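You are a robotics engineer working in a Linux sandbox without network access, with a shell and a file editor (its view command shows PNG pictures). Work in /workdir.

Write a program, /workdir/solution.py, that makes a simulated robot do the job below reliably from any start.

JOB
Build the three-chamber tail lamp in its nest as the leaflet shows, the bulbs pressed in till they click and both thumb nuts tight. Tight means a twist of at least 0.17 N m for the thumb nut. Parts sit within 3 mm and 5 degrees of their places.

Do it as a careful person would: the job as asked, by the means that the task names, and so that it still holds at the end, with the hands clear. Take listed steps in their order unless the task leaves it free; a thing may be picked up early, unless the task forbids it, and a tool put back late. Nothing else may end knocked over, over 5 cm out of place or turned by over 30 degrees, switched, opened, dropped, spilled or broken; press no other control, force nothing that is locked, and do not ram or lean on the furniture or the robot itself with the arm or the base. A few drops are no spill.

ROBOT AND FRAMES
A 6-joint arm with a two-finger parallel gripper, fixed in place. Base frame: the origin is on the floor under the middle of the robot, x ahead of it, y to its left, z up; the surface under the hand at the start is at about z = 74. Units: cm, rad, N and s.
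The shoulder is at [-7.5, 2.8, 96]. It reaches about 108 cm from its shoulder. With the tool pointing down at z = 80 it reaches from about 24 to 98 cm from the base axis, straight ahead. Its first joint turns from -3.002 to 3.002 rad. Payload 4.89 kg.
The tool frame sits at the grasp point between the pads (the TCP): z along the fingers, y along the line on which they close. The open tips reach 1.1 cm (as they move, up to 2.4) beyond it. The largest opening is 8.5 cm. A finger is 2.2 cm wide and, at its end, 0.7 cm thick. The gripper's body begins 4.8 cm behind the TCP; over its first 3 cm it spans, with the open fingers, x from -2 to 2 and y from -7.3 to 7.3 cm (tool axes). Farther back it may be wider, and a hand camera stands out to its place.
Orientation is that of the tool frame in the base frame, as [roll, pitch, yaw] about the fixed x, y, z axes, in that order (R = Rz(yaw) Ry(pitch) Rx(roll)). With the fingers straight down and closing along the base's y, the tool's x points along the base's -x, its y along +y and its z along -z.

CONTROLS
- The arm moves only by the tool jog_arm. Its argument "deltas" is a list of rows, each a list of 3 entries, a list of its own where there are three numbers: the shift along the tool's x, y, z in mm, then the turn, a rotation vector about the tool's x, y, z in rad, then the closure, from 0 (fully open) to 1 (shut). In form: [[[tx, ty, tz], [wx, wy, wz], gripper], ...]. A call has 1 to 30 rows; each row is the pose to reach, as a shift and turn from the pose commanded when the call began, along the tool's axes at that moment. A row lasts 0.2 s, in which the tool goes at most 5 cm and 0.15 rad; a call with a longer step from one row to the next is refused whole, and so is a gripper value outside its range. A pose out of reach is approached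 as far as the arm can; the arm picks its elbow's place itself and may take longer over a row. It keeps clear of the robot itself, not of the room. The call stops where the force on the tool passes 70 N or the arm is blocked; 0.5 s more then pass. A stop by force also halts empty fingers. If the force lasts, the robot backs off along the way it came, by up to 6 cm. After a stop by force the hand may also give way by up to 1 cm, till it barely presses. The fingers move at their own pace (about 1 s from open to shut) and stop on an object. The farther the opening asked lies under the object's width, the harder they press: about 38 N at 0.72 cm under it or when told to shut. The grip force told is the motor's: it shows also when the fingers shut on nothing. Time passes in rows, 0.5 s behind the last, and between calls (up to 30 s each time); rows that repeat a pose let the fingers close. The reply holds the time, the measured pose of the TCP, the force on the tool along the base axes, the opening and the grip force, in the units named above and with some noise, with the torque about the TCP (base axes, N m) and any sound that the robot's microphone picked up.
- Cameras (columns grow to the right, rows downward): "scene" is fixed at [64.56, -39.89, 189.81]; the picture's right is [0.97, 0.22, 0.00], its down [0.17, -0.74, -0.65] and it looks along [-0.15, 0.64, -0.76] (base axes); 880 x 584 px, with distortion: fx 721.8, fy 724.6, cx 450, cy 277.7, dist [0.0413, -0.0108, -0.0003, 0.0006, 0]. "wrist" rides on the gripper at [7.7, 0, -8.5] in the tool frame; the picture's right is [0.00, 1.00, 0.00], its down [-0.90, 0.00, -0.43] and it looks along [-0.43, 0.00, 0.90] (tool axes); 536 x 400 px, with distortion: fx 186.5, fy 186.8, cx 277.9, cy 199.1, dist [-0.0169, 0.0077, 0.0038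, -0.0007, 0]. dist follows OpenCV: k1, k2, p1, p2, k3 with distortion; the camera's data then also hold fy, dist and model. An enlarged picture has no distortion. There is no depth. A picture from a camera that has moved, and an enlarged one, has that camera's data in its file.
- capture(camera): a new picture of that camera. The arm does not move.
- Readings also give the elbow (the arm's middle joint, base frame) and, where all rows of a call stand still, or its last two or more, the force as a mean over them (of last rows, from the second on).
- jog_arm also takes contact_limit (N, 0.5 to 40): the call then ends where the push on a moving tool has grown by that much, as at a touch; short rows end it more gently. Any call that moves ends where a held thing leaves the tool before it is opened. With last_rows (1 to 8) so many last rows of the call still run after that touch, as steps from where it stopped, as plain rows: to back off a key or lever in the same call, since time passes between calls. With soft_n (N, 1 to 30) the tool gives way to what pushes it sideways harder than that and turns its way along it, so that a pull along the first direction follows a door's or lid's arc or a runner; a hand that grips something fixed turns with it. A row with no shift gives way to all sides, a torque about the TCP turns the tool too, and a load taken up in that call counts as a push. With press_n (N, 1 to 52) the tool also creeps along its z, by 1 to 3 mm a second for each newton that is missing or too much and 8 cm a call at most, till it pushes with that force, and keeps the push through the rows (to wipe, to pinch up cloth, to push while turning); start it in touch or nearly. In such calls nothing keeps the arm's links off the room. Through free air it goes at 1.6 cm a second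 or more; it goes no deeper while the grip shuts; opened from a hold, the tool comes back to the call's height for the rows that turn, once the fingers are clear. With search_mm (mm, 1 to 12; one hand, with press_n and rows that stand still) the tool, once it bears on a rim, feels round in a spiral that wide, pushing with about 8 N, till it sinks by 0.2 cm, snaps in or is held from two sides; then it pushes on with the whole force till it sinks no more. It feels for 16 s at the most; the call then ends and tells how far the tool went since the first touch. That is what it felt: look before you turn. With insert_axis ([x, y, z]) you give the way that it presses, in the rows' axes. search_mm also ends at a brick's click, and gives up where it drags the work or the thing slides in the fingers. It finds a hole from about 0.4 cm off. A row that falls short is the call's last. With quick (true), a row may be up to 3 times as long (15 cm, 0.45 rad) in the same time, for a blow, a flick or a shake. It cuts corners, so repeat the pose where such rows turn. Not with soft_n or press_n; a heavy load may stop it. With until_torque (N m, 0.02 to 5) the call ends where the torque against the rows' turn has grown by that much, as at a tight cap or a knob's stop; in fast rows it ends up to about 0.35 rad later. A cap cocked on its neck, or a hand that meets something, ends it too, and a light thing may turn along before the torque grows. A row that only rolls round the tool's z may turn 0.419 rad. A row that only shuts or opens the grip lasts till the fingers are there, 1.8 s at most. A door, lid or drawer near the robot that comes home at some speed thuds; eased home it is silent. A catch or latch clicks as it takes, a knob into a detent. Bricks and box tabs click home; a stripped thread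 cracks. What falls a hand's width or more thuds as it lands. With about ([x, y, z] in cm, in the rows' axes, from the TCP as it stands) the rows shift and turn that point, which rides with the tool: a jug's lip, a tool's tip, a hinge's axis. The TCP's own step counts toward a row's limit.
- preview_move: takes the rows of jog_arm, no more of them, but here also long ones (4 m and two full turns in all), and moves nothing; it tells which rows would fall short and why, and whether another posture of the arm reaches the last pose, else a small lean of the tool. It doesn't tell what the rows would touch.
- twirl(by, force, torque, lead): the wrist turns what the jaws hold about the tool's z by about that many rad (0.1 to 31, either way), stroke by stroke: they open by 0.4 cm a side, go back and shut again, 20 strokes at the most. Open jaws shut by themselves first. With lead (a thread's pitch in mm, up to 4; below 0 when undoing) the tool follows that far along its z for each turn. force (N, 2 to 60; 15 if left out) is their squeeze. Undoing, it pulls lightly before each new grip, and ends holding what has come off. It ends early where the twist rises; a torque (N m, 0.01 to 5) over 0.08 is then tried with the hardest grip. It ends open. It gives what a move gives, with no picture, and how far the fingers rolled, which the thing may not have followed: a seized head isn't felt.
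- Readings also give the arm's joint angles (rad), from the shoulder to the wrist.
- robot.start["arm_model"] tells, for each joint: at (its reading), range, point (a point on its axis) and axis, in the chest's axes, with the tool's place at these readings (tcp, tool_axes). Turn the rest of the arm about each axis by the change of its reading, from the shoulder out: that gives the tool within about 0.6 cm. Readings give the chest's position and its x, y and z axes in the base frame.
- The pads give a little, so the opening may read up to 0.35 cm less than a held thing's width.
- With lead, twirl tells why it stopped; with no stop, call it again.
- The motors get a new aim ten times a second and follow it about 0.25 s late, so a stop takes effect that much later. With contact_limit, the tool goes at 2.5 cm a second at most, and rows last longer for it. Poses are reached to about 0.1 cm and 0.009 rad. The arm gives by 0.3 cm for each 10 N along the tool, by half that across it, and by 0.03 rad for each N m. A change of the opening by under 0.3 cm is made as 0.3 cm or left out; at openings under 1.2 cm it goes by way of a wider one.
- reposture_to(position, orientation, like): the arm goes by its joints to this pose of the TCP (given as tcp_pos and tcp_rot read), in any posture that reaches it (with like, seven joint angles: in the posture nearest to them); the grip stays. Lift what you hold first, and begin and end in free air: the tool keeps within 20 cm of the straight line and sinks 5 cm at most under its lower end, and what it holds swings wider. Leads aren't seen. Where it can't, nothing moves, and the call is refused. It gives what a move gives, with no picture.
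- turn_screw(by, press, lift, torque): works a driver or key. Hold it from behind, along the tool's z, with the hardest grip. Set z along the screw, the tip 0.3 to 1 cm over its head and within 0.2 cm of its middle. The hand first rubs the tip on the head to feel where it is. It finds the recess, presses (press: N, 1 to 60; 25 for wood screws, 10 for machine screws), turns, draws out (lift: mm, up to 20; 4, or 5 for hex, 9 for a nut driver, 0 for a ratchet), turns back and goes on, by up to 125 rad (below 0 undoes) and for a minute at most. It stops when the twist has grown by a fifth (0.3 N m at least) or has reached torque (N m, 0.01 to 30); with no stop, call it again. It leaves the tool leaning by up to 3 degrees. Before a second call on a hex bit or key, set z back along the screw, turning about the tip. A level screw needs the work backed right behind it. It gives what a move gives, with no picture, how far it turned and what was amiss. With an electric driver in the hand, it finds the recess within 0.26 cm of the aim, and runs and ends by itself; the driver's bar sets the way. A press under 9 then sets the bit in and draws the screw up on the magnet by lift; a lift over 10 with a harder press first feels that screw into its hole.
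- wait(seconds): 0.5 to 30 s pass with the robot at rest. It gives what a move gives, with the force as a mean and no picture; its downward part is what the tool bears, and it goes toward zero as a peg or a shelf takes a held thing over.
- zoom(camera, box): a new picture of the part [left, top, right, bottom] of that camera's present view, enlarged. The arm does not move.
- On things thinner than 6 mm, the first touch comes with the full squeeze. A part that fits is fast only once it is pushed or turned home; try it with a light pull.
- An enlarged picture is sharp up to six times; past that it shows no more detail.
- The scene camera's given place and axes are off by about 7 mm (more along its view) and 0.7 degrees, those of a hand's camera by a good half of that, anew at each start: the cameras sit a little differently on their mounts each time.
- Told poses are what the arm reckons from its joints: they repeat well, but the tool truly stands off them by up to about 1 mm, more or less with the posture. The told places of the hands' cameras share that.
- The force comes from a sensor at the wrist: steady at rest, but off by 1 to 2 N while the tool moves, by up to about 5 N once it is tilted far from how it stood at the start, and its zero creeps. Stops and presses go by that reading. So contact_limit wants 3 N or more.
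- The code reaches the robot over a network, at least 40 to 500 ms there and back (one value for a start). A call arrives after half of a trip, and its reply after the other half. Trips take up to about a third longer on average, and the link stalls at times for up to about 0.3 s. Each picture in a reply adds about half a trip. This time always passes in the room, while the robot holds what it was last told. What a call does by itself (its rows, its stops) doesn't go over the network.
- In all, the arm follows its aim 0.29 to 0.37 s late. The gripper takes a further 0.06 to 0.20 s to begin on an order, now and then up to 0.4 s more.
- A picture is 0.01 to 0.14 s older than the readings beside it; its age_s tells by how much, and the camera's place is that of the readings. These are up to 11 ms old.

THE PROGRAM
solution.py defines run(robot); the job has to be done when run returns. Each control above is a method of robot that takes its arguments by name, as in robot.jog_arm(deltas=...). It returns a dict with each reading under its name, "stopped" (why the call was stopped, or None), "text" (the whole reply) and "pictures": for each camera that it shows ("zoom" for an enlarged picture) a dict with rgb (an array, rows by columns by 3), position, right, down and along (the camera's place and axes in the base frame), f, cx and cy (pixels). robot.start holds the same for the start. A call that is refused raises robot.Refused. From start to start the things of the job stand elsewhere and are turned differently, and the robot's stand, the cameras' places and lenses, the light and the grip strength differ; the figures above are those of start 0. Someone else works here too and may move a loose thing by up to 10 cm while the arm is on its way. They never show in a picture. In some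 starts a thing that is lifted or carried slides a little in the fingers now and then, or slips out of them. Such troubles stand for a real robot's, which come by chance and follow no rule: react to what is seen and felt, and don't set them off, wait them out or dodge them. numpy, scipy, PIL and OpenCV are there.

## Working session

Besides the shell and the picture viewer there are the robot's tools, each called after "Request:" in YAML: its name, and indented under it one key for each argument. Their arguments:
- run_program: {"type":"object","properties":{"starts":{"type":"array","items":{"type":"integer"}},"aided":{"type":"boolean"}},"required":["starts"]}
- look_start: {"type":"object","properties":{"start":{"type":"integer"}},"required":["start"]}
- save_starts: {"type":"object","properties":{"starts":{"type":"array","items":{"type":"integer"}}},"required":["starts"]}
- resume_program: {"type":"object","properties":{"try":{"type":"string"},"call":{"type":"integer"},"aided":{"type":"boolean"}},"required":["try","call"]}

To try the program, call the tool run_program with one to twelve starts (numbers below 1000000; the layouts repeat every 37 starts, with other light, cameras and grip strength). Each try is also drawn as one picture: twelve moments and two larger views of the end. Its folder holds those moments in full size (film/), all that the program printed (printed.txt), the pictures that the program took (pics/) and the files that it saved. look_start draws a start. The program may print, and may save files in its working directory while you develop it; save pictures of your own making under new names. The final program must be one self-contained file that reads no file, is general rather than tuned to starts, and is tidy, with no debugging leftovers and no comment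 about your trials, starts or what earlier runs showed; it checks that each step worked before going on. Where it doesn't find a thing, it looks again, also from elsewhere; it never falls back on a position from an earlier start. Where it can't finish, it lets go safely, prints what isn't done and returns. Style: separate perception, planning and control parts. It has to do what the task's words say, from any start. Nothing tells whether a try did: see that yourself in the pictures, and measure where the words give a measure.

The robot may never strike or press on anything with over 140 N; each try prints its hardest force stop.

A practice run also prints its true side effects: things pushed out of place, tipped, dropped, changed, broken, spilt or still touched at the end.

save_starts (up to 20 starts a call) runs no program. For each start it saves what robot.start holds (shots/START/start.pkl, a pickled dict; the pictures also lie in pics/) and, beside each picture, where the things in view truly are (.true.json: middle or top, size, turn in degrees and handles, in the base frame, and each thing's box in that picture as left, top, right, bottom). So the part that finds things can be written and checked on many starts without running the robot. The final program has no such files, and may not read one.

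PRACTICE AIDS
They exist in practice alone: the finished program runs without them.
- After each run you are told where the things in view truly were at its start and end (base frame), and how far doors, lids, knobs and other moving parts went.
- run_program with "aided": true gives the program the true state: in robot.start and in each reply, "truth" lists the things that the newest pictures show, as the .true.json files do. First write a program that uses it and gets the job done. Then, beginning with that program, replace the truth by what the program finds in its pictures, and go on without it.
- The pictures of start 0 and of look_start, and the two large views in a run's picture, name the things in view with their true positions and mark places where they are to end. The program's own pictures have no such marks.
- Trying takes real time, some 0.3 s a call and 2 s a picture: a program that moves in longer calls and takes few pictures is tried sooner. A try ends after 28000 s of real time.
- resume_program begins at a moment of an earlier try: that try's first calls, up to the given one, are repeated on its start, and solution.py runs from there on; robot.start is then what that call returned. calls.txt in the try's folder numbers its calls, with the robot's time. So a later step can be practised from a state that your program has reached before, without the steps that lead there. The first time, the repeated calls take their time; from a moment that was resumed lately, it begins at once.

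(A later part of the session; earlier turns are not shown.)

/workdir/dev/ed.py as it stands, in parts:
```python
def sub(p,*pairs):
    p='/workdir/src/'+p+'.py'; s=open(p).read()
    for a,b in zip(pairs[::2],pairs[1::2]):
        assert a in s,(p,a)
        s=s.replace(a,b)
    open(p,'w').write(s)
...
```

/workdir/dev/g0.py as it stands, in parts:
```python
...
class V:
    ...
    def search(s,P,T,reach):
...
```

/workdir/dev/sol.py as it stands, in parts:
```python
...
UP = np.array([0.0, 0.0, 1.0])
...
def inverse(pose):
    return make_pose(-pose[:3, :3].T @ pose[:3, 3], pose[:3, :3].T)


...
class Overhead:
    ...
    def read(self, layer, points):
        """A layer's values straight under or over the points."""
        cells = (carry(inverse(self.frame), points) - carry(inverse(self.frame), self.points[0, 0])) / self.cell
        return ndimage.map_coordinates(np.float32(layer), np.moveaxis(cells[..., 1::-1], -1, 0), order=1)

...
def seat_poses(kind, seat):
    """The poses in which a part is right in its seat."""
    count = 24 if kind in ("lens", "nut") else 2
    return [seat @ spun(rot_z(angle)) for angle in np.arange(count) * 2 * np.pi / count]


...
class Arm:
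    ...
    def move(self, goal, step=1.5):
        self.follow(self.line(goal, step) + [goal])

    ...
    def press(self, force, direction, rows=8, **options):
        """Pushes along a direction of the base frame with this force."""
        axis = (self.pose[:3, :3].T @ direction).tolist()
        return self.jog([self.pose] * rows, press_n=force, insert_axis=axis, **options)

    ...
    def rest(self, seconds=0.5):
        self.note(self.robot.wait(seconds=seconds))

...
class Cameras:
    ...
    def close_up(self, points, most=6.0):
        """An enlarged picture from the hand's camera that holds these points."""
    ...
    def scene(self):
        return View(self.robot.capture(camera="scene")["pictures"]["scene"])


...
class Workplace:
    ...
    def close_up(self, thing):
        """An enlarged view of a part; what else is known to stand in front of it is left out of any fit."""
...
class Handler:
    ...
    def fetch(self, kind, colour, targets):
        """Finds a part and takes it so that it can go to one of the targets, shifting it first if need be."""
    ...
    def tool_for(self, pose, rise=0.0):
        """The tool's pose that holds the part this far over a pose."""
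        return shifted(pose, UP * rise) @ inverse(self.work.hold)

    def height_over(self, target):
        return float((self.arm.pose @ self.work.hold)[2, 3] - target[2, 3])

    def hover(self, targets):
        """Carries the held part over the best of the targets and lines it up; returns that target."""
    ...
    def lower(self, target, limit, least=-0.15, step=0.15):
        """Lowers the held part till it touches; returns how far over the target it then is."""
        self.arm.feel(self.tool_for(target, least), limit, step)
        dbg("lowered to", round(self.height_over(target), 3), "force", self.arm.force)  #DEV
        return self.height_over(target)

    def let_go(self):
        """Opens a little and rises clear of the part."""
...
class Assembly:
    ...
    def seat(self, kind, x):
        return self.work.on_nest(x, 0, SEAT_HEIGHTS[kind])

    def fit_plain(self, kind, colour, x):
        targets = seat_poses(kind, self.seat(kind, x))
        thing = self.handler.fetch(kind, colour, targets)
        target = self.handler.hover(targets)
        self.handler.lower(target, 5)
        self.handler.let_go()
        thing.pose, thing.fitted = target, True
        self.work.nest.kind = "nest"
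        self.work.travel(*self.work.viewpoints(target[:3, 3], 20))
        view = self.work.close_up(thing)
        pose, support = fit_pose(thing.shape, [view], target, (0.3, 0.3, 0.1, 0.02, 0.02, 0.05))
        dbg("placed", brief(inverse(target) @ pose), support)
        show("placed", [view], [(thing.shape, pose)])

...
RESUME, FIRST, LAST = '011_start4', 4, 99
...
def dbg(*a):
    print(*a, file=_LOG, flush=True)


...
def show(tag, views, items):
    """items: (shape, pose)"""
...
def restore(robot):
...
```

```bash
cd /workdir; cat src/d_plan2.py src/z_dev.py; cat build.py
```

```text
# ======================================================================================
# Planning: grasps and seats
# ======================================================================================

@dataclass
class Grasp:
    """The tool's pose on a part. final tells whether the part can be fitted from this hold."""
    pose: np.ndarray
    width: float
    opening: float
    cost: float
    final: bool = True


def pinch(tip, axes, width, gap, cost, final=True):
    """The grasp that brings the middle of the fingertips' ends to a point."""
    return Grasp(make_pose(tip - tip_reach(width) * axes[:, 2], axes), width, width + 2 * gap, cost, final)


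def bulb_grasps(bulb):
    """Slanted holds from the dome's side, from which a lying bulb can be stood up; any others only shift it."""
    direction = heading(bulb.pose[:3, 2])
    slope = np.arcsin(bulb.pose[2, 2])
    for gap, lean in itertools.product((0.6, 0.35), np.radians(np.arange(-60, 61, 5))):
        off_axis = np.pi / 2 - lean - slope
        tip = bulb.position + UP * max(-0.6, PAD_HALF_WIDTH * abs(np.sin(lean)) - 0.85)
        cost = 0.6 - gap
        if 0.45 < off_axis < 0.95:
            axes = hand_down(direction + np.pi, lean) @ rot_z(np.pi)
            yield pinch(tip, axes, 2.0, gap, cost + 2 * abs(off_axis - 0.7))
        for flip in (0, np.pi) if round(np.degrees(lean)) % 15 == 0 else ():
            yield pinch(tip, hand_down(direction + np.pi, lean) @ rot_z(flip), 2.0, gap, cost + abs(lean), False)
            length = BULB_CROWN + BULB_SHOULDER + BLADE_LENGTH
            middle = tip + (BULB_CROWN - length / 2) * bulb.pose[:3, 2]
            axes = hand_down(direction + np.pi / 2, lean) @ rot_z(flip)
            yield pinch(middle, axes, length, gap, cost + abs(lean) + 1, False)


def round_grasps(centre, width, low, gaps, final_lean):
    """Holds on an upright cylinder from all round, the pads reaching down to low over its centre."""
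    for gap, lean, facing in itertools.product(gaps, (0, 0.25, -0.25, 0.5, -0.5, 0.75, -0.75),
                                               np.arange(24) * np.pi / 12):
        tip = centre + UP * (low + PAD_HALF_WIDTH * abs(np.sin(lean)))
        yield pinch(tip, hand_down(facing, lean), width, gap, gaps[0] - gap + 2 * abs(lean), abs(lean) <= final_lean)


def plate_grasps(plate, places, width, low, gaps):
    """Holds across a long part."""
    for gap, x, flip, roll in itertools.product(gaps, places, (0, np.pi), (0, 0.2, -0.2, 0.4, -0.4)):
        tip = carry(plate.pose, (x, 0, low + PAD_HALF_WIDTH * abs(np.sin(roll))))
        axes = hand_down(heading(plate.pose[:3, 0]) + flip, roll)
        yield pinch(tip, axes, width, gap, gaps[0] - gap + 0.1 * abs(x) + 3 * abs(roll))


def grasps_of(thing):
    if thing.kind == "bulb":
        return list(bulb_grasps(thing))
    if thing.kind == "lens":
        return list(round_grasps(thing.position, 4.5, 0.9, (0.7, 0.4), 0.5))
    if thing.kind == "nut":
        return list(round_grasps(thing.position, 2.34, 0.4, (0.7, 0.4), 0))
    if thing.kind == "reflector":
        return list(plate_grasps(thing, (0, -6, 6), 3.7, 0.45, (0.7, 0.4)))
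    return list(plate_grasps(thing, (0, -3, 3), 5.6, -0.1, (0.7, 0.4)))


SEAT_HEIGHTS = {"reflector": POCKET_FLOOR, "bulb": SOCKET_TOP + BULB_SHOULDER, "gasket": HOUSING_TOP,
                "lens": GASKET_TOP, "bezel": COLLAR_TOP, "nut": BEZEL_TOP}
# How far over its seat a part is clear of all that it goes over.
HOVER_HEIGHTS = {"reflector": 3.6, "bulb": 2.6, "gasket": 4.0, "lens": 3.6, "bezel": 4.0, "nut": 2.2}
# How far over its seat the hand lets go of it at the latest.
RELEASE_HEIGHTS = {"bulb": 0.35, "gasket": 0.1}


def seat_poses(kind, seat):
    """The poses in which a part is right in its seat."""
    count = 24 if kind in ("lens", "nut") else 2
    return [seat @ spun(rot_z(angle)) for angle in np.arange(count) * 2 * np.pi / count]


class GraspPlanner:
    """Chooses how to take a part and how to set it down, among the other things on the bench."""
    LIFT = 4.5
    RELEASE_GAP = 0.35

    def __init__(self, kinematics, obstacles, table_z):
        self.kinematics, self.table_z = kinematics, table_z
        self.room = Clearance(obstacles, -np.inf)
        self.floor = Clearance([], table_z)

    def strains(self, poses, rise):
        """How awkward each pose, and the one over it, is for the arm; infinite if out of reach."""
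        joints, within = self.kinematics.solve([*poses, *[shifted(pose, UP * rise) for pose in poses]])
        strain = 1.5 * ramp(-joints[:, 2], -0.7, -0.3) + ramp(-np.abs(np.sin(joints[:, 4])), -0.7, -0.35)
        strain += 0.05 * np.abs(joints[:, 5]) + ramp(np.abs(joints[:, 5]), 2.6, 3.0)
        return np.where(within, strain, np.inf).reshape(2, -1).max(0)

    def tightness(self, pose, opening, least):
        """How little room the hand has on its way down to the pose; infinite under the least."""
        if self.floor.of_hand([pose], opening) < 0.03:
            return np.inf
        room = self.room.of_hand([shifted(pose, UP * rise) for rise in (0, 1.2, 2.5, self.LIFT)], opening)
        return np.inf if room < least else 1 - min(room, 1)

    def cheapest(self, options, costs, surcharge):
        """The option with the least cost plus surcharge, and that sum; surcharges are never negative."""
        best = (None, np.inf)
        for index in np.argsort(costs):
            if costs[index] >= best[1]:
                break
            total = costs[index] + surcharge(options[index])
            if total < best[1]:
                best = (options[index], total)
        return best

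    def landing(self, kind, hold, width, targets):
        """The target that suits a part held at hold in the tool's frame, and its cost."""
        def tool(target):
            return shifted(target, UP * RELEASE_HEIGHTS.get(kind, 0)) @ inverse(hold)

        strains = self.strains([tool(target) for target in targets], HOVER_HEIGHTS[kind])
        return self.cheapest(targets, strains,
                             lambda target: self.tightness(tool(target), width + 2 * self.RELEASE_GAP, 0.02))

    def grasp(self, thing, grasps, landing_cost):
        costs = np.array([grasp.cost for grasp in grasps]) + self.strains([grasp.pose for grasp in grasps], self.LIFT)

        def surcharge(grasp):
            tightness = self.tightness(grasp.pose, grasp.opening, 0.12)
            return tightness + (landing_cost(inverse(grasp.pose) @ thing.pose, grasp) if tightness < np.inf else 0)

        return self.cheapest(grasps, costs, surcharge)

    def direct(self, thing, targets):
        """A grasp from which the part can go straight to its seat, or None."""
        known = {}

        def landing_cost(hold, grasp):
            key = tuple(np.round(hold[:3, 2:].ravel(), 1))
            if key not in known or thing.kind not in ("lens", "nut"):
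                known[key] = self.landing(thing.kind, hold, grasp.width, targets)[1]
            return known[key]

        grasps = [grasp for grasp in grasps_of(thing) if grasp.final]
        return self.grasp(thing, grasps, landing_cost)[0] if grasps else None

    def any_grasp(self, thing):
        return self.grasp(thing, grasps_of(thing), lambda hold, grasp: 0)[0]

    def parking(self, thing, hold, width, spots, targets):
        """Where to lay a held part so that it can be taken straight to its seat from there; None if nowhere."""
        for spot in spots:
            poses = [shifted(spun(rot_z(angle)) @ lying_pose(thing), spot) for angle in np.arange(12) * np.pi / 6]
            poses = [pose for pose in poses if self.room.of_points(carry(pose, outer_points(thing.kind))) > 2]
            while poses:
                pose = self.landing(thing.kind, hold, width, poses)[0]
                if pose is None:
                    break
                if self.direct(Thing(thing.kind, pose), targets):
                    return pose
                poses = [other for other in poses if other is not pose]
        return None


def lying_pose(thing):
    """The pose in which the part would rest on a level top at the origin."""
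    if thing.kind != "bulb":
        return np.eye(4)
    axis = thing.pose[:3, 2]
    return make_pose(UP * 0.97, swing(axis, level(heading(axis)) - 0.05 * UP) @ thing.pose[:3, :3])


@functools.cache
def outer_points(kind):
    return np.vstack([surface_points(solid, 0.9) for solid in SHAPES[kind].bulk])




import pickle as _pk, time as _time, sys as _sys, traceback as _tb
_LOG = open("log.txt", "w") if __name__ != "sol" else _sys.stdout
np.set_printoptions(precision=3, suppress=True, linewidth=200)


def dbg(*a):
    print(*a, file=_LOG, flush=True)


class Recorder:
    def __init__(self, robot):
        self._r, self.start, self.Refused, self.n, self.truth, self.t = robot, robot.start, robot.Refused, 0, {}, 0

    def __getattr__(self, name):
        def call(**kw):
            r = getattr(self._r, name)(**kw)
            self.n += 1
            if "truth" in r:
                self.last_truth = r["truth"]
            if "tcp_pos" in r:
                skip = ("time", "tcp_", "ft_", "grip", "joint", "elbow", "chest")
                extra = [l for l in r["text"].split("\n") if not l.startswith(skip)]
                o = {k: v for k, v in kw.items() if k not in ("deltas", "insert_axis")}
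                dbg(f"  #{self.n} t{r['time']} {name[:5]}{len(kw.get('deltas', ''))}", o or "", r["tcp_pos"], "F", r["ft_force"], "T", r["ft_torque"], "w", r["grip_width"], r["gripper_force"], *extra)
            return r
        return call


_shots = [0]


def show(tag, views, items):
    """items: (shape, pose)"""
    ims = []
    for v in views:
        im = np.ascontiguousarray(v.rgb[..., ::-1])
        for k, (shape, pose) in enumerate(items):
            for u in v.project(visible_edges(v, shape, pose)[0]):
                cv2.circle(im, (int(u[0] * 8), int(u[1] * 8)), 6, ((255, 0, 255), (0, 255, 255), (255, 255, 0))[k % 3], -1, cv2.LINE_AA, 3)
        ims.append(cv2.copyMakeBorder(im, 0, 600 - im.shape[0], 0, 0, 0)[:max(w.rgb.shape[0] for w in views)])
    _shots[0] += 1
    f = f"ov{_shots[0]:03d}_{tag.replace(' ', '_')}.jpg"
    cv2.imwrite(f, np.hstack(ims), [1, 88])
    dbg("  >", f)
    return f


def dump(name, obj):
    def slim(o):
        if isinstance(o, View):
            return ("view", {k: v for k, v in o.__dict__.items() if k not in ("smooth", "blockers")}, [(s.corners, s.planes) for s in o.blockers])
        if isinstance(o, Thing):
            return ("thing", dict(o.__dict__))
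        if isinstance(o, (list, tuple)):
            return type(o)(slim(x) for x in o)
        if isinstance(o, dict):
            return {k: slim(x) for k, x in o.items()}
        return o
    _pk.dump(slim(obj), open(name + ".pkl", "wb"))


def undump(path):
    def fat(o):
        if isinstance(o, tuple) and len(o) and isinstance(o[0], str) and o[0] == "view":
            v = View.__new__(View)
            v.__dict__.update(o[1])
            v.smooth = cv2.GaussianBlur(v.rgb.astype(np.float32), (0, 0), 0.8)
            v.blockers = [Solid(*s) for s in o[2]]
            return v
        if isinstance(o, tuple) and len(o) and isinstance(o[0], str) and o[0] == "thing":
            return Thing(**o[1])
        if isinstance(o, (list, tuple)):
            return type(o)(fat(x) for x in o)
        if isinstance(o, dict):
            return {k: fat(x) for k, x in o.items()}
        return o
    return fat(_pk.load(open(path, "rb")))


def brief(pose):
    return f"{pose[:3, 3].round(3)} z{pose[:3, 2].round(3)} h{np.degrees(heading(pose[:3, 0])):.2f}"


def checkpoint(work, index):
    work.arm.rest()
    dbg("CHECKPOINT step", index, "call", work.arm.robot.n)
    plain = lambda o: {k: v for k, v in o.__dict__.items()}
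    d = plain(work)
    for k in ("arm", "cameras", "kinematics", "router"):
        d.pop(k)
    d["clutter"] = [s.corners for s in work.clutter]
    c = plain(work.cameras); c.pop("robot"); c.pop("arm")
    dump(f"ck{index}", (d, c, plain(work.kinematics), work.arm.asked_opening))


def restore(robot):
    d, c, k, opening = undump(f"/workdir/runs/{RESUME}/ck{FIRST}.pkl")
    work = Workplace.__new__(Workplace)
    work.__dict__.update(d)
    work.clutter = [Solid(s) for s in d["clutter"]]
    work.arm = Arm(robot)
    work.arm.asked_opening = opening
    work.cameras = Cameras.__new__(Cameras)
    work.cameras.__dict__.update(c, robot=robot, arm=work.arm)
    work.kinematics = Kinematics.__new__(Kinematics)
    work.kinematics.__dict__.update(k)
    work.router = Router(work.kinematics)
    return work


_run = run


def run(robot):
    try:
        _run(Recorder(robot))
    except Exception:
        dbg(_tb.format_exc())
        raise
import sys, re, glob
# build.py [final] [extra files...]
args = sys.argv[1:]
final = 'final' in args
extra = [a for a in args if a.endswith('.py')]
files = sorted(glob.glob('/workdir/src/[a-y]_*.py'))
text = ''.join(open(f).read() for f in files)
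if final:
    text = ''.join(l for l in text.splitlines(True) if '#DEV' not in l)
else:
    o = dict(a.split('=') for a in args if '=' in a)
    text += f"\nRESUME, FIRST, LAST = {o.get('resume')!r}, {o.get('first', 0)}, {o.get('last', 99)}\n"
    text += ''.join('\n' + open(f).read() for f in extra) + open('/workdir/src/z_dev.py').read()
open('/workdir/solution.py', 'w').write(text.rstrip('\n') + '\n')
if not final:
    open('/workdir/dev/sol.py', 'w').write(text)
compile(text, 'solution.py', 'exec')
print(len(text.splitlines()), 'lines')
```

```bash
cd /workdir; cat src/b_see.py; sed -n '/^def fit_held/,$p' src/c_find.py; cat dev/lg.sh; dev/lg.sh 011_start4 | cut -c1-220 | tail -32
```

```text
# ======================================================================================
# Perception: views and edge fitting
# ======================================================================================

class View:
    """An undistorted picture with the camera's pose; mount corrects the told pose."""

    def __init__(self, picture, mount=None):
        self.rgb = np.ascontiguousarray(picture["rgb"][..., :3])
        self.focal = np.array([picture["f"], picture.get("fy") or picture["f"]], float)
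        self.centre = np.array([picture["cx"], picture["cy"]], float) - 0.5
        if picture.get("dist") is not None:
            matrix = np.eye(3)
            matrix[(0, 1), (0, 1)], matrix[:2, 2] = self.focal, self.centre
            self.rgb = cv2.undistort(self.rgb, matrix, np.array(picture["dist"], float))
        self.size = np.array(self.rgb.shape[1::-1])
        axes = np.c_[picture["right"], picture["down"], picture["along"]]
        self.told = make_pose(picture["position"], Rotation.from_matrix(axes).as_matrix())
        self.pose = self.told if mount is None else self.told @ mount
        self.smooth = cv2.GaussianBlur(self.rgb.astype(np.float32), (0, 0), 0.8)
        self.blockers = []
        self.tool = None

    @property
    def eye(self):
        return self.pose[:3, 3]

    def local(self, points):
        return (points - self.eye) @ self.pose[:3, :3]

    def project(self, points):
        local = self.local(points)
        return local[..., :2] / np.maximum(local[..., 2:], 0.1) * self.focal + self.centre

    def shows(self, points, border=2.0):
        pixels = self.project(points)
        inside = ((pixels >= border) & (pixels <= self.size - 1 - border)).all(-1)
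        return inside & (self.local(points)[..., 2] > 1)

    def on_level(self, pixels, z):
        """Where the rays through these pixels meet the level plane at height z."""
        slopes = (np.asarray(pixels, float) - self.centre) / self.focal
        rays = np.concatenate([slopes, np.ones(slopes.shape[:-1] + (1,))], -1) @ self.pose[:3, :3].T
        return self.eye + rays * ((z - self.eye[2]) / np.minimum(rays[..., 2:], -1e-3))

    def sample(self, image, points):
        pixels = self.project(points).astype(np.float32)
        return cv2.remap(image, pixels[..., 0], pixels[..., 1], cv2.INTER_LINEAR)

    def cover(self, solids):
        """The mask of the pixels that these solids cover."""
        mask = np.zeros(self.rgb.shape[:2], np.uint8)
        for solid in solids:
            corners = solid.corners[self.local(solid.corners)[:, 2] > 0.3]
            if len(corners) > 2:
                pixels = np.clip(self.project(corners), -2e4, 2e4).round().astype(np.int32)
                cv2.fillConvexPoly(mask, cv2.convexHull(pixels), 1)
        return mask > 0


def outline(view, solid, spacing):
    """Points and tangents along the outline of a convex solid, about spacing cm apart."""
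    if view.local(solid.corners)[:, 2].min() < 0.3:
        return np.zeros((0, 6))
    order = cv2.convexHull(view.project(solid.corners).astype(np.float32), returnPoints=False)[:, 0]
    corners = solid.corners[order]
    sides = np.roll(corners, -1, 0) - corners
    lengths = np.linalg.norm(np.cross(sides, unit(corners - view.eye)), axis=1) + 1e-9
    ends = np.cumsum(lengths)
    marks = np.arange(0.5, max(12, int(ends[-1] / spacing))) / max(12, int(ends[-1] / spacing)) * ends[-1]
    index = np.searchsorted(ends, marks)
    share = 1 - (ends[index] - marks) / lengths[index]
    return np.c_[corners[index] + sides[index] * share[:, None], unit(sides[index])]


def visible_edges(view, shape, pose):
    """The model's edges that the view should show: points and tangents in the base frame."""
    solids = [solid.at(pose) for solid in shape.solids]
    bulk = solids if shape.bulk is shape.solids else [solid.at(pose) for solid in shape.bulk]
    samples = [outline(view, solid, np.clip(solid.radius / 14, 0.07, 0.6)) for solid in solids]
    samples = np.vstack(samples)
    for solid in bulk:
        samples = samples[~solid.hides(view.eye, samples[:, :3], -0.02)]
    points, tangents = carry(pose, shape.edges[:, :3]), shape.edges[:, 3:6] @ pose[:3, :3].T
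    facing = ((view.eye - points) * np.cross(tangents, pose[:3, 2])).sum(1)
    keep = facing * shape.edges[:, 6] <= 0
    for solid in bulk:
        keep &= ~solid.hides(view.eye, points, -0.02) | (shape.edges[:, 6] != 0)
    samples = np.vstack([samples, np.c_[points, tangents][keep]])
    samples = samples[view.shows(samples[:, :3], 4)]
    for solid in view.blockers:
        samples = samples[~solid.hides(view.eye, samples[:, :3], 0.06)]
    return samples[:, :3], samples[:, 3:]


class EdgeScan:
    """The picture's contrast across each of the model's edges, within reach cm of them."""

    def __init__(self, view, shape, pose, reach):
        self.view = view
        points, tangents = visible_edges(view, shape, pose)
        self.count = len(points)
        if not self.count:
            return
        self.model_points = carry(inverse(pose), points)
        self.pixels = view.project(points)
        along = unit(view.project(points + 0.01 * tangents) - self.pixels)
        self.normals = np.c_[along[:, 1], -along[:, 0]]
        self.scale = view.focal[0] / np.median(view.local(points)[:, 2])
        self.noise = np.hypot(0.5, 0.008 * self.scale)
        span = int(max(reach * self.scale, 3 * self.noise) + 2)
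        steps = np.arange(-span, span + 1)
        grid = (self.pixels[:, None] + self.normals[:, None] * steps[:, None]).astype(np.float32)
        profile = sum(cv2.remap(view.smooth, *np.moveaxis(grid + np.float32(k * along[:, None]), 2, 0),
                                cv2.INTER_LINEAR, borderMode=cv2.BORDER_REPLICATE) for k in (-1.5, 0, 1.5)) / 3
        contrast = np.linalg.norm(profile[:, 2:] - profile[:, :-2], axis=2) / (profile[:, 1:-1].mean(2) + 40)
        before, here, after = contrast[:, :-2], contrast[:, 1:-1], contrast[:, 2:]
        self.offsets = steps[2:-2] + np.clip(0.5 * (before - after) / (before - 2 * here + after - 1e-9), -0.5, 0.5)
        strength = np.maximum(here - 0.03, 0)
        self.strength = np.where((here >= before) & (here > after), strength / (strength + 0.1), 0)

    def displacement(self, pose):
        return ((self.view.project(carry(pose, self.model_points)) - self.pixels) * self.normals).sum(1)

    def agreement(self, displacement, width):
        gap = self.offsets - displacement[:, None]
        return self.strength * np.exp(-0.5 * (gap / width) ** 2)

    def support(self, pose):
        """For each edge sample, from 0 to 1, how well the picture bears it out."""
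        return np.minimum(self.agreement(self.displacement(pose), 1.5 * self.noise).max(1) / 0.4, 1)

    def equations(self, pose, width):
        """Weighted rows for a step of the part (6 columns) and of the camera's mount (6 more)."""
        displacement = self.displacement(pose)
        agreement = self.agreement(displacement, max(width * self.scale, 1.2 * self.noise))
        best = agreement.argmax(1)[:, None]
        weight = np.take_along_axis(agreement, best, 1)[:, 0]
        gap = np.take_along_axis(self.offsets, best, 1)[:, 0] - displacement
        points = carry(pose, self.model_points)
        local = self.view.local(points)
        slope = np.c_[self.normals, -(self.normals * local[:, :2]).sum(1) / local[:, 2]]
        slope *= self.view.focal[0] / local[:, 2:]
        in_base = slope @ self.view.pose[:3, :3].T
        rows = np.c_[in_base, np.cross(points - pose[:3, 3], in_base), -slope, -np.cross(local, slope)]
        weight = np.sqrt(weight * min(1, 60 / self.count)) / np.hypot(self.noise, 0.3 * width * self.scale)
        return rows * weight[:, None], gap * weight


def edge_support(shape, views, pose):
    scans = [scan for scan in (EdgeScan(view, shape, pose, 0.0) for view in views) if scan.count]
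    marks = np.concatenate([scan.support(pose) for scan in scans] + [np.zeros(0)])
    return float(marks.sum() / max(len(marks), 25))


def best_shift(shape, views, pose, axes, reach):
    """The shift along two axes, within reach, under which the most edges match."""
    step = max(reach / 10, 0.04)
    shifts = np.array(list(itertools.product(np.arange(-reach, reach + 1e-6, step), repeat=2)))
    total = -0.02 * (shifts ** 2).sum(1) / reach ** 2
    scans = [scan for scan in (EdgeScan(view, shape, pose, 1.5 * reach) for view in views) if scan.count]
    for scan in scans:
        rates = np.array([scan.displacement(shifted(pose, 0.1 * axis)) * 10 for axis in axes])
        blurred = ndimage.gaussian_filter1d(scan.strength, max(0.6 * step * scan.scale, 1), axis=1)
        blurred = np.minimum(blurred / (np.percentile(blurred.max(1), 60) + 1e-6), 1)
        index = np.clip(np.round(shifts @ rates) + blurred.shape[1] // 2, 0, blurred.shape[1] - 1).astype(int)
        total += blurred[np.arange(scan.count), index].sum(1) / sum(each.count for each in scans)
    return shifted(pose, shifts[total.argmax()] @ np.array(axes))


def fit_pose(shape, views, guess, spread, axes=None, reach=0.3, start=None, mount_spread=None):
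    """Moves a model till its edges lie on the picture's.

    spread says how far the pose may be from the guess (three shifts and three turns, along axes).
    With mount_spread the views' common mount is fitted too. Returns the pose and its support.
    """
    axes = np.eye(3) if axes is None else axes
    prior = np.zeros((12, 12))
    prior[:3, :3] = prior[3:6, 3:6] = axes.T
    prior[6:, 6:] = np.eye(6)
    prior /= np.r_[spread, np.full(6, 1e-6) if mount_spread is None else mount_spread][:, None]
    pose = guess if start is None else start
    widths = [width for width in reach * 0.5 ** np.arange(1, 7) if width > 0.015] + [0.0]
    for width in widths:
        scans = [scan for scan in (EdgeScan(view, shape, pose, 3 * width) for view in views) if scan.count]
        for _ in range(3 if scans else 0):
            mount = inverse(views[0].told) @ views[0].pose
            drift = np.r_[pose[:3, 3] - guess[:3, 3], turn_vector(pose[:3, :3] @ guess[:3, :3].T),
                          np.zeros(6) if mount_spread is None else np.r_[mount[:3, 3], turn_vector(mount[:3, :3])]]
            rows, gaps = zip(*[scan.equations(pose, width) for scan in scans], (prior, -prior @ drift))
            step = np.linalg.lstsq(np.vstack(rows), np.concatenate(gaps), rcond=None)[0]
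            pose = make_pose(pose[:3, 3] + step[:3], turn(step[3:6]) @ pose[:3, :3])
            if mount_spread is not None:
                for view in views:
                    view.pose = view.told @ mount @ make_pose(step[6:9], turn(step[9:]))
    return pose, edge_support(shape, views, pose)


def calibrate_mount(views, rough):
    """The hand camera's true seat and the nest's pose, from views of the bare nest taken all round."""
    shape = SHAPES["bare nest"]
    anchors = box_corners((-8, 8), (-4, 4), (2,))
    sightings = []
    for view in views:
        start = best_shift(shape, [view], rough, np.eye(3)[:2], 1.5)
        pose, support = fit_pose(shape, [view], start, (1, 1, 0.6, 0.015, 0.015, 0.05), reach=0.5)
        dbg("   calib view", brief(pose), round(support, 2))  #DEV
        if support > 0.5:
            sightings.append((view.told, view.local(carry(pose, anchors))))

    def unpack(x):
        return make_pose(x[:3], turn(x[3:6])), make_pose(rough[:3, 3] + x[6:9], rot_z(x[9]) @ rough[:3, :3])

    def misfit(x):
        mount, nest = unpack(x)
        gaps = [(carry(told @ mount, seen) - carry(nest, anchors)).ravel() for told, seen in sightings]
        return np.concatenate(gaps + [0.1 * x[:3], 10 * x[3:6], 0.01 * x[6:]])

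    mount, nest = unpack(least_squares(misfit, np.zeros(10), loss="soft_l1", f_scale=0.1).x)
    for view in views:
        view.pose = view.told @ mount
    nest, support = fit_pose(shape, views, nest, (1, 1, 1, 1e-4, 1e-4, 0.05), reach=0.25,
                             mount_spread=(0.4, 0.4, 0.4, 0.008, 0.008, 0.008))
    return inverse(views[0].told) @ views[0].pose, nest, support


def fit_held(thing, view, tool):
    """The pose and support of a part between the pads, which may have slid or swung in their plane."""
    axes = tool[:3, :3]
    fit = fit_pose(thing.shape, [view], thing.pose, (0.08, 0.04, 0.08, 0.01, 0.04, 0.02), axes, 0.25)
    return fit


#!/bin/bash
# lg.sh run [from-pattern] [width] [all]: the log without the noisy lines
f=/workdir/runs/$1/log.txt
sed -n "/${2:-.}/,\$p" $f | grep -v -e "sighting" -e "calib view" -e "    check" -e "leaflet score" -e "^  > " -e "refresh: new \[\] " | sed -e 's/np.float64//g; s/array//g; s/mean force: \[[^]]*\]//; s/stopped in row \([0-9]*\): the force on the tool changed by as much.*/TOUCH/; s/contact_limit/cl/; s/  */ /g' | if [ -z "$4" ]; then grep -v -E "jog_a[0-9]+ \[.*w [0-9.]+ [0-9.-]+ ?$" | sed 's/ T \[[^]]*\]//'; else cat; fi | cut -c1-${3:-200}
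 #140 t285.3 jog_a8 {'press_n': 50} [52.61, 59.69, 83.08] F [-1.8, -5.8, 49.1] w 0.0 28.5 
pressed 50 0.1484256647451332 False
 #141 t286.9 jog_a3 [52.4, 59.56, 83.53] F [0.8, -0.9, 0.6] w 0.0 28.5 heard: snap
 #143 t288.7 wait0 {'seconds': 0.5} [52.4, 59.56, 83.54] F [0.4, -1.0, 0.3] w 0.0 28.7 
CHECKPOINT step 3 call 143
located clear bulb [34.169 65.776 74.914] z[-0.146 0.988 -0.059] h-162.44 0.78
pick clear bulb [33.942 67.31 76.619] z[ 0.094 -0.636 -0.766] h-81.60 open 3.2 final True cost 0.46389039276435606
pre-grasp [34.191 65.758 74.941] z[-0.145 0.988 -0.062] h-162.06 0.86 moved [ 0.022 -0.018 0.027]
 #153 t309.9 jog_a19 {'cl': 5} [33.96, 67.36, 76.7] F [1.6, -2.6, 0.8] w 3.2 0.0
in hand clear bulb 0.86 shift [ 0.011 0.029 -0.032] turn [-0.002 0.003 0.009]
in hand clear bulb 0.8 shift [ 0.146 -0.004 0.074] turn [ 0.001 -0.021 -0.004]
 #165 t335.1 jog_a18 {'cl': 4} [55.77, 56.88, 81.43] F [1.4, -3.6, 0.9] w 1.89 19.5 TOUCH
lowered to 0.519 force [ 1.4 -3.6 0.9]
 #171 t352.6 jog_a26 {'cl': 4} [56.65, 55.18, 82.98] F [0.7, 0.0, 0.5] w 0.0 29.3 TOUCH
touch at 0.04836888431920272
 #172 t355.2 jog_a8 {'press_n': 10} [56.67, 55.22, 82.95] F [0.0, -1.0, 10.0] w 0.0 25.9 
pressed 10 0.018368884319201584 False
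 #173 t357.8 jog_a8 {'press_n': 20} [56.73, 55.28, 82.92] F [-1.5, -1.0, 19.8] w 0.0 25.8 
pressed 20 -0.011631115680799553 False
 #174 t360.3 jog_a8 {'press_n': 30} [56.67, 55.26, 82.81] F [-4.1, -4.4, 31.0] w 0.0 24.8 heard: snap
pressed 30 -0.12163111568079898 True
 #177 t363.8 wait0 {'seconds': 0.5} [56.62, 55.2, 84.26] F [0.7, -0.9, -0.5] w 0.0 29.1 
CHECKPOINT step 4 call 177
located gasket [27.137 78.092 75.458] z[-0.001 -0.001 1. ] h33.45 0.99
pick gasket [27.138 78.092 77.306] z[ 0. 0. -1.] h-146.55 open 7.0 final True cost 0.0
pre-grasp [27.156 78.082 75.462] z[ 0.003 -0.003 1. ] h33.53 0.94 moved [ 0.019 -0.01 0.004]
 #185 t382.0 jog_a19 {'cl': 5} [27.13, 78.07, 77.37] F [0.4, -0.4, 0.6] w 7.08 0.1
in hand gasket 0.91 shift [ 0.065 0.024 -0.003] turn [-0.001 -0.004 0.004]
in hand gasket 0.91 shift [ 0.007 -0.025 0.041] turn [ 0.01 -0.002 0.001]
 #193 t399.8 jog_a29 {'cl': 5} [52.39, 59.49, 80.2] F [1.0, -0.6, 0.6] w 5.59 17.4 TOUCH
lowered to 1.096 force [ 1. -0.6 0.6]
placed [0.048 0.043 0.416] z[-0.029 0.004 1. ] h0.33 0.6418924557120729
```

```bash
cd /workdir; dev/lg.sh 011_start4 "CHECKPOINT step 2" 200 | sed -n 1,28p; cat > dev/r_x.py <<'EOF'
def run(robot):
    work = restore(robot)
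    arm = work.arm
    job = Assembly(work)
    h = job.handler
    targets = seat_poses("gasket", job.seat("gasket", 0))
    thing = h.fetch("gasket", "", targets)
    target = h.hover(targets)
    dbg("HOVER call", arm.robot.n)
    for rise in (1.8, 1.5, 1.3, 1.2, 1.1, 1.0, 0.9):
        arm.move(h.tool_for(target, rise), 0.1)
        arm.rest()
        dbg("at", rise, round(h.height_over(target), 3), (inverse(target) @ arm.pose @ work.hold)[:2, 3], arm.force, arm.reading["ft_torque"])
        if arm.force[2] > 6: break
    for force in (5, 8, 12, 16, 20):
        arm.press(force, -UP)
        dbg("pressed", force, round(h.height_over(target), 3), (inverse(target) @ arm.pose @ work.hold)[:2, 3], arm.force, arm.reading["ft_torque"])
    show("held", [work.close_up(thing)], [(thing.shape, arm.pose @ work.hold)])
    h.let_go()
    work.cameras.scene()
EOF
python3 build.py dev/r_x.py resume=011_start4 first=4 last=4
```

```text
CHECKPOINT step 2 call 108
located clear bulb [36.776 74. 75.016] z[-0.973 -0.218 -0.069] h-68.24 0.85
pick clear bulb [34.973 73.595 76.559] z[ 0.747 0.168 -0.643] h12.65 open 3.2 final True cost 0.13423197862914593
pre-grasp [36.806 74.077 75.019] z[-0.973 -0.221 -0.065] h-68.55 0.87 moved [0.03 0.078 0.002]
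 #118 t234.9 jog_a20 {'cl': 5} [35.06, 73.73, 76.5] F [-1.1, 0.2, 0.7] w 3.2 0.2
in hand clear bulb 0.91 shift [-0.091 0.025 -0.054] turn [-0.01 0.012 -0.005]
in hand clear bulb 0.84 shift [ 0.036 0.005 -0.1 ] turn [-0.014 -0.014 -0.004]
 #129 t256.6 jog_a17 {'cl': 4} [52.95, 58.03, 81.57] F [-0.2, 1.4, -1.6] w 1.91 20.7 TOUCH
lowered to 0.812 force [-0.2 1.4 -1.6]
 #135 t272.5 jog_a26 {'cl': 4} [52.36, 59.55, 83.19] F [0.4, -1.1, 1.6] w 0.0 28.6 TOUCH
touch at 0.2584256647451326
 #136 t275.1 jog_a8 {'press_n': 10} [52.48, 59.65, 83.16] F [0.8, -1.1, 10.6] w 0.0 28.8 
pressed 10 0.22842566474513148 False
 #137 t277.7 jog_a8 {'press_n': 20} [52.5, 59.66, 83.12] F [1.5, -1.0, 19.4] w 0.0 28.6 
pressed 20 0.18842566474513944 False
 #138 t280.2 jog_a8 {'press_n': 30} [52.56, 59.72, 83.12] F [0.2, -2.9, 29.0] w 0.0 28.6 
pressed 30 0.18842566474513944 False
 #139 t282.8 jog_a8 {'press_n': 40} [52.59, 59.71, 83.1] F [-0.2, -4.3, 40.6] w 0.0 28.4 
pressed 40 0.1684256647451292 False
 #140 t285.3 jog_a8 {'press_n': 50} [52.61, 59.69, 83.08] F [-1.8, -5.8, 49.1] w 0.0 28.5 
pressed 50 0.1484256647451332 False
 #141 t286.9 jog_a3 [52.4, 59.56, 83.53] F [0.8, -0.9, 0.6] w 0.0 28.5 heard: snap
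 #143 t288.7 wait0 {'seconds': 0.5} [52.4, 59.56, 83.54] F [0.4, -1.0, 0.3] w 0.0 28.7 
CHECKPOINT step 3 call 143
located clear bulb [34.169 65.776 74.914] z[-0.146 0.988 -0.059] h-162.44 0.78
pick clear bulb [33.942 67.31 76.619] z[ 0.094 -0.636 -0.766] h-81.60 open 3.2 final True cost 0.46389039276435606
pre-grasp [34.191 65.758 74.941] z[-0.145 0.988 -0.062] h-162.06 0.86 moved [ 0.022 -0.018 0.027]
 #153 t309.9 jog_a19 {'cl': 5} [33.96, 67.36, 76.7] F [1.6, -2.6, 0.8] w 3.2 0.0
1891 lines
```

Request:
resume_program:
  try: "011_start4"
  call: 177

```text
start 4: the program ran to its end; ended at 439 s after 39 calls; force stops 0; side effects: none; picture: runs/013_start4/film.png
truly, at the start (base frame, cm): triple reflector middle [45.8, 50.3, 74.8], turned 108.0 degrees; lamp gasket middle [27.1, 78.0, 75.6], turned 34.0 degrees; lamp bezel middle [70.0, 44.4, 75.8], turned 47.0 degrees; orange lens middle [62.0, 67.7, 75.8], turned 113.0 degrees; red lens middle [69.4, 23.3, 75.8], turned 124.0 degrees; white lens middle [76.4, 33.3, 75.8], turned -4.0 degrees; orange wedge bulb middle [43.5, 93.6, 75.0], turned 64.0 degrees; clear wedge bulb middle [34.2, 65.3, 75.0], turned 17.0 degrees; clear wedge bulb middle [37.2, 74.1, 75.0], turned 112.0 degrees; thumb nut middle [86.2, 46.0, 74.8], turned 64.0 degrees; thumb nut middle [82.7, 39.8, 74.8], turned -77.0 degrees; yellow parts rest middle [27.1, 78.0, 74.7], turned -56.0 degrees; lamp housing middle [52.3, 59.4, 77.5], turned -45.0 degrees; bulb rack middle [25.1, 90.9, 75.0], turned -45.0 degrees
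truly, at the end (base frame, cm): triple reflector middle [52.4, 59.5, 77.7], turned -45.0 degrees; lamp gasket middle [52.3, 59.5, 77.4], turned -45.0 degrees; lamp bezel middle [70.0, 44.4, 75.8], turned 47.0 degrees; orange lens middle [62.0, 67.7, 75.8], turned 113.0 degrees; red lens middle [69.4, 23.3, 75.8], turned 124.0 degrees; white lens middle [76.4, 33.3, 75.8], turned -4.0 degrees; orange wedge bulb middle [48.1, 63.7, 78.7], turned -45.0 degrees; clear wedge bulb middle [56.6, 55.2, 78.7], turned 136.0 degrees; clear wedge bulb middle [52.3, 59.5, 78.7], turned -45.0 degrees; thumb nut middle [86.2, 46.0, 74.8], turned 64.0 degrees; thumb nut middle [82.7, 39.8, 74.8], turned -77.0 degrees; lamp housing middle [52.3, 59.5, 77.5], turned -45.0 degrees; blue parts rest middle [70.0, 44.4, 74.7], turned -43.0 degrees; leaflet middle [79.8, 71.0, 87.3], turned -46.0 degrees; yellow parts rest middle [27.1, 78.0, 74.7], turned -56.0 degrees
```

```bash
cd /workdir; dev/lg.sh 013_start4 HOVER 200 | grep -v wait0
```

```text
HOVER call 16
at 1.8 1.765 [-0.001 0.054] [ 0.3 -0.2 -0.5] [0.04, 0.01, 0.02]
at 1.5 1.475 [ 0.028 -0.087] [0.6 0.1 0.2] [0.0, 0.07, 0.01]
at 1.3 1.305 [-0.008 0.019] [ 0.2 -0.7 -0.3] [0.12, 0.01, 0.01]
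at 1.2 1.195 [-0.022 0.033] [ 0.4 -0.7 0.2] [0.08, 0.03, 0.01]
at 1.1 1.175 [-0.02 0.031] [ 0.5 -0.2 3.3] [0.08, 0.01, 0.01]
at 1.0 1.065 [0.042 0.012] [ 0.7 -1.8 5.3] [0.09, 0.06, 0.07]
at 0.9 1.015 [0.034 0.023] [ 0.6 -0.9 6.6] [0.08, 0.07, 0.02]
 #31 t423.5 jog_a8 {'press_n': 5} [52.4, 59.4, 80.11] F [0.5, -1.2, 5.6] w 5.59 17.7 
pressed 5 1.015 [ 0.02 -0.006] [ 0.5 -1.2 5.6] [0.13, 0.05, 0.0]
 #32 t426.1 jog_a8 {'press_n': 8} [52.38, 59.37, 80.1] F [0.0, -1.7, 7.2] w 5.59 17.1 
pressed 8 1.005 [ 0.028 -0.041] [ 0. -1.7 7.2] [0.13, 0.07, 0.0]
 #33 t428.6 jog_a8 {'press_n': 12} [52.41, 59.46, 79.35] F [1.5, -0.5, 6.7] w 5.59 17.6 
pressed 12 0.255 [-0.015 0.047] [ 1.5 -0.5 6.7] [0.12, 0.03, 0.01]
 #34 t431.1 jog_a8 {'press_n': 16} [52.4, 59.45, 79.09] F [-0.6, -1.2, 15.7] w 5.59 17.6 
pressed 16 -0.005 [-0.006 0.026] [-0.6 -1.2 15.7] [-0.18, 0.04, -0.01]
 #35 t433.7 jog_a8 {'press_n': 20} [52.4, 59.45, 79.07] F [-1.7, -2.8, 19.5] w 5.59 17.9 
pressed 20 -0.025 [-0.008 0.033] [-1.7 -2.8 19.5] [-0.11, 0.04, 0.0]
```

```bash
cd /workdir; tail -5 runs/013_start4/calls.txt | cut -c1-200; wc -l runs/013_start4/calls.txt; cat dev/ed.py; cat src/d_plan.py | sed -n '/^class Clearance/,$p'
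```

```text
212 433.7 s jog_arm
213 434.1 s zoom
214 436.4 s jog_arm
215 438.6 s jog_arm
216 439.0 s capture
216 runs/013_start4/calls.txt
def sub(p,*pairs):
    p='/workdir/src/'+p+'.py'; s=open(p).read()
    for a,b in zip(pairs[::2],pairs[1::2]):
        assert a in s,(p,a)
        s=s.replace(a,b)
    open(p,'w').write(s)
def cut(p,start,end,new):
    p='/workdir/src/'+p+'.py'; s=open(p).read()
    a=s.index(start); b=s.index(end,a+1) if end else len(s)
    open(p,'w').write(s[:a]+new+s[b:])
class Clearance:
    """Tells how much room the hand, and what it holds, has among the obstacles."""
    SPACINGS = (0.4, 0.6, 1.0) * 2 + (1.3,) * 4
    MARGINS = (0.0, 0.03, 0.25) * 2 + (0.5,) * 4
    WRIST_RADIUS = 7.0
    hands = {}

    def __init__(self, obstacles, floor=TABLE_Z):
        self.obstacles, self.floor = obstacles, floor

    @classmethod
    def hand(cls, opening):
        """Points on the hand, each with the margin that it needs."""
        key = round(opening, 1)
        if key not in cls.hands:
            clouds = [surface_points(solid, spacing) for solid, spacing in zip(hand_solids(key), cls.SPACINGS)]
            margins = np.repeat(cls.MARGINS, [len(cloud) for cloud in clouds])
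            cls.hands[key] = np.vstack([np.c_[np.vstack(clouds), margins], (0, 0, -24, cls.WRIST_RADIUS)])
        return cls.hands[key]

    def of_points(self, points, margins=0.0, enough=3.0):
        margins = np.broadcast_to(margins, len(points))
        room = min(enough, (points[:, 2] - margins).min() - self.floor)
        for solid in self.obstacles:
            near = np.linalg.norm(points - solid.middle, axis=1) - margins < solid.radius + room
            if near.any():
                room = min(room, (solid.distance(points[near]) - margins[near]).min())
        return room

    def of_hand(self, poses, opening, load=None):
        """The least room over the poses; load is a cloud of points in the tool's frame."""
        cloud = self.hand(opening)
        if load is not None:
            cloud = np.vstack([cloud, np.c_[load, np.zeros(len(load))]])
        return min(self.of_points(carry(pose, cloud[:, :3]), cloud[:, 3]) for pose in poses)


def straight(start, end, count):
    """count poses on the straight way from start (left out) to end."""
    rotation = turn_vector(start[:3, :3].T @ end[:3, :3])
    return [make_pose(start[:3, 3] + (end[:3, 3] - start[:3, 3]) * share, start[:3, :3] @ turn(rotation * share))
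            for share in np.arange(1, count + 1) / count]


class Router:
    """Finds ways through free air, as poses one control row apart."""
    STEP, TURN_STEP = 3.5, 0.135
    LOOSE_THING_HEIGHT = 4.6

    def __init__(self, kinematics):
        self.kinematics = kinematics

    def leg(self, start, end):
        """A straight move that starts and ends gently; the tool turns as its joints allow. None if out of reach."""
        ends, within = self.kinematics.solve([start, end])
        if not within[1]:
            return None
        shift = end[:3, 3] - start[:3, 3]
        shares = np.linspace(0, 1, 41)
        for_turn = self.kinematics.forward(ends[0] + shares[:, None] * (ends[1] - ends[0]))[0][:, :3, :3]
        rate = np.linalg.norm(turn_vector(for_turn[:-1].transpose(0, 2, 1) @ for_turn[1:]), axis=1).max() * 40
        count = int(np.ceil(max(np.linalg.norm(shift) / self.STEP, rate / self.TURN_STEP, 0.5))) + 1
        speeds = np.r_[0.5, np.ones(count - 2), 0.5]
        shares = np.cumsum(speeds) / speeds.sum()
        seeds = ends[0] + shares[:, None] * (ends[1] - ends[0])
        poses = self.kinematics.forward(seeds)[0]
        poses[:, :3, 3] = start[:3, 3] + shares[:, None] * shift
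        poses[-1] = end
        joints, within = self.kinematics.solve(poses, seeds)
        within |= shares < 0.3
        return list(poses) if within.all() and np.abs(joints - seeds)[:, 5].max() < 1 else None

    def route(self, start, goal, clearance, opening, load=None):
        """The lowest clear way: up, across and down, if need be by a point nearer to the arm's foot."""
        ends = clearance.of_hand([start], opening, load), clearance.of_hand([goal], opening, load)
        far = flat_distance(start[:3, 3], goal[:3, 3]) > 8
        cruise = Clearance(clearance.obstacles, clearance.floor + (self.LOOSE_THING_HEIGHT if far else 0))
        low = min(start[2, 3], goal[2, 3])
        for inward, rise in itertools.product((0, 12, 25), (0, 1.5, 3, 5, 8, 12, 18, 28)):
            first, last = (shifted(pose, UP * max(0, low + rise - pose[2, 3])) for pose in (start, goal))
            stations = [first, last]
            if inward:
                halfway = self.kinematics.forward(self.kinematics.solve(stations)[0].mean(0)[None])[0][0]
                middle = (first[:3, 3] + last[:3, 3]) / 2
                stations.insert(1, make_pose(middle - inward * self.kinematics.outward(middle), halfway[:3, :3]))
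            legs = [(start, first, clearance, ends[0] - 0.1), (last, goal, clearance, ends[1] - 0.1)]
            legs[1:1] = [(a, b, cruise, 0.8) for a, b in zip(stations, stations[1:])]
            way = []
            for a, b, checker, needed in legs:
                if np.allclose(a, b):
                    continue
                poses = self.leg(a, b)
                if poses is None or checker.of_hand(poses, opening, load) < min(needed, 0.8):
                    break
                way += poses + [b]
            else:
                return way or [goal]
        return None


def hand_down(facing, lean=0.0, roll=0.0):
    """The tool's axes with its camera looking towards facing; lean swings the fingers that way too."""
    return rot_z(facing) @ rot_y(-lean) @ rot_x(roll) @ np.diag([-1.0, 1.0, -1.0])


def viewpoint(point, distance, facing, slant, row_angle=0.3):
    """The tool's pose that sets the camera at this distance from the point, slant off the vertical.

    The point then shows row_angle over the picture's middle, clear of the fingers.
    """
    axes = hand_down(facing, slant + row_angle - angle_between(CAMERA_IN_TOOL[:3, 2], UP))
    eye = point + distance * (np.cos(slant) * UP - np.sin(slant) * level(facing))
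    return make_pose(eye - axes @ CAMERA_IN_TOOL[:3, 3], axes)
```

```bash
cd /workdir; python3 - <<'EOF'
import re
s=open('build.py').read()
s=s.replace("""text += f"\\nRESUME, FIRST, LAST = {o.get('resume')!r}, {o.get('first', 0)}, {o.get('last', 99)}\\n\"""",
"""call = 0
    if 'resume' in o:
        call = int(re.search(rf"CHECKPOINT step {o['first']} call (\\d+)", open(f"/workdir/runs/{o['resume']}/log.txt").read()).group(1))
        print('resume', o['resume'], 'call', call)
    text += f"\\nRESUME, FIRST, LAST, CALL0 = {o.get('resume')!r}, {o.get('first', 0)}, {o.get('last', 99)}, {call}\\n\"""")
open('build.py','w').write(s)
import sys; sys.path.insert(0,'dev')
from ed import *
sub('z_dev','robot.Refused, 0, {}, 0','robot.Refused, CALL0, {}, 0')
sub('h_build','''        self.handler.lower(target, 5)
        self.handler.let_go()''','''        self.handler.lower(target, 5)
        for force in (6, 10, 15, 20, 25):
            self.arm.press(force, -UP)
            dbg("pressed", force, round(self.handler.height_over(target), 3), (inverse(target) @ self.arm.pose @ self.work.hold)[:2, 3])
            if force >= 15 and self.handler.height_over(target) < 0.05:
                break
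        self.handler.let_go()''')
EOF
python3 build.py resume=011_start4 first=4 last=8
```

```text
resume 011_start4 call 177
1875 lines
```

Request:
resume_program:
  try: "011_start4"
  call: 177

```text
start 4: the program ran to its end; ended at 623 s after 119 calls; force stops 0; side effects: none; picture: runs/014_start4/film.png
truly, at the start (base frame, cm): triple reflector middle [45.8, 50.3, 74.8], turned 108.0 degrees; lamp gasket middle [27.1, 78.0, 75.6], turned 34.0 degrees; lamp bezel middle [70.0, 44.4, 75.8], turned 47.0 degrees; orange lens middle [62.0, 67.7, 75.8], turned 113.0 degrees; red lens middle [69.4, 23.3, 75.8], turned 124.0 degrees; white lens middle [76.4, 33.3, 75.8], turned -4.0 degrees; orange wedge bulb middle [43.5, 93.6, 75.0], turned 64.0 degrees; clear wedge bulb middle [34.2, 65.3, 75.0], turned 17.0 degrees; clear wedge bulb middle [37.2, 74.1, 75.0], turned 112.0 degrees; thumb nut middle [86.2, 46.0, 74.8], turned 64.0 degrees; thumb nut middle [82.7, 39.8, 74.8], turned -77.0 degrees; yellow parts rest middle [27.1, 78.0, 74.7], turned -56.0 degrees; lamp housing middle [52.3, 59.4, 77.5], turned -45.0 degrees; bulb rack middle [25.1, 90.9, 75.0], turned -45.0 degrees
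truly, at the end (base frame, cm): lamp gasket middle [52.4, 59.4, 77.4], turned -45.0 degrees; lamp bezel middle [52.3, 59.5, 78.3], turned -45.0 degrees; orange lens middle [48.1, 63.7, 79.4], turned 112.0 degrees; red lens middle [52.3, 59.4, 79.4], turned 105.0 degrees; white lens middle [56.6, 55.2, 79.4], turned 73.0 degrees; thumb nut middle [86.2, 46.0, 74.8], turned 64.0 degrees; thumb nut middle [82.7, 39.8, 74.8], turned -77.0 degrees; lamp housing middle [52.3, 59.5, 77.5], turned -45.0 degrees; leaflet middle [79.8, 71.0, 87.3], turned -46.0 degrees; blue parts rest middle [70.0, 44.4, 74.7], turned -43.0 degrees; yellow parts rest middle [27.1, 78.0, 74.7], turned -56.0 degrees; bulb rack middle [25.1, 90.9, 75.0], turned -45.0 degrees
```

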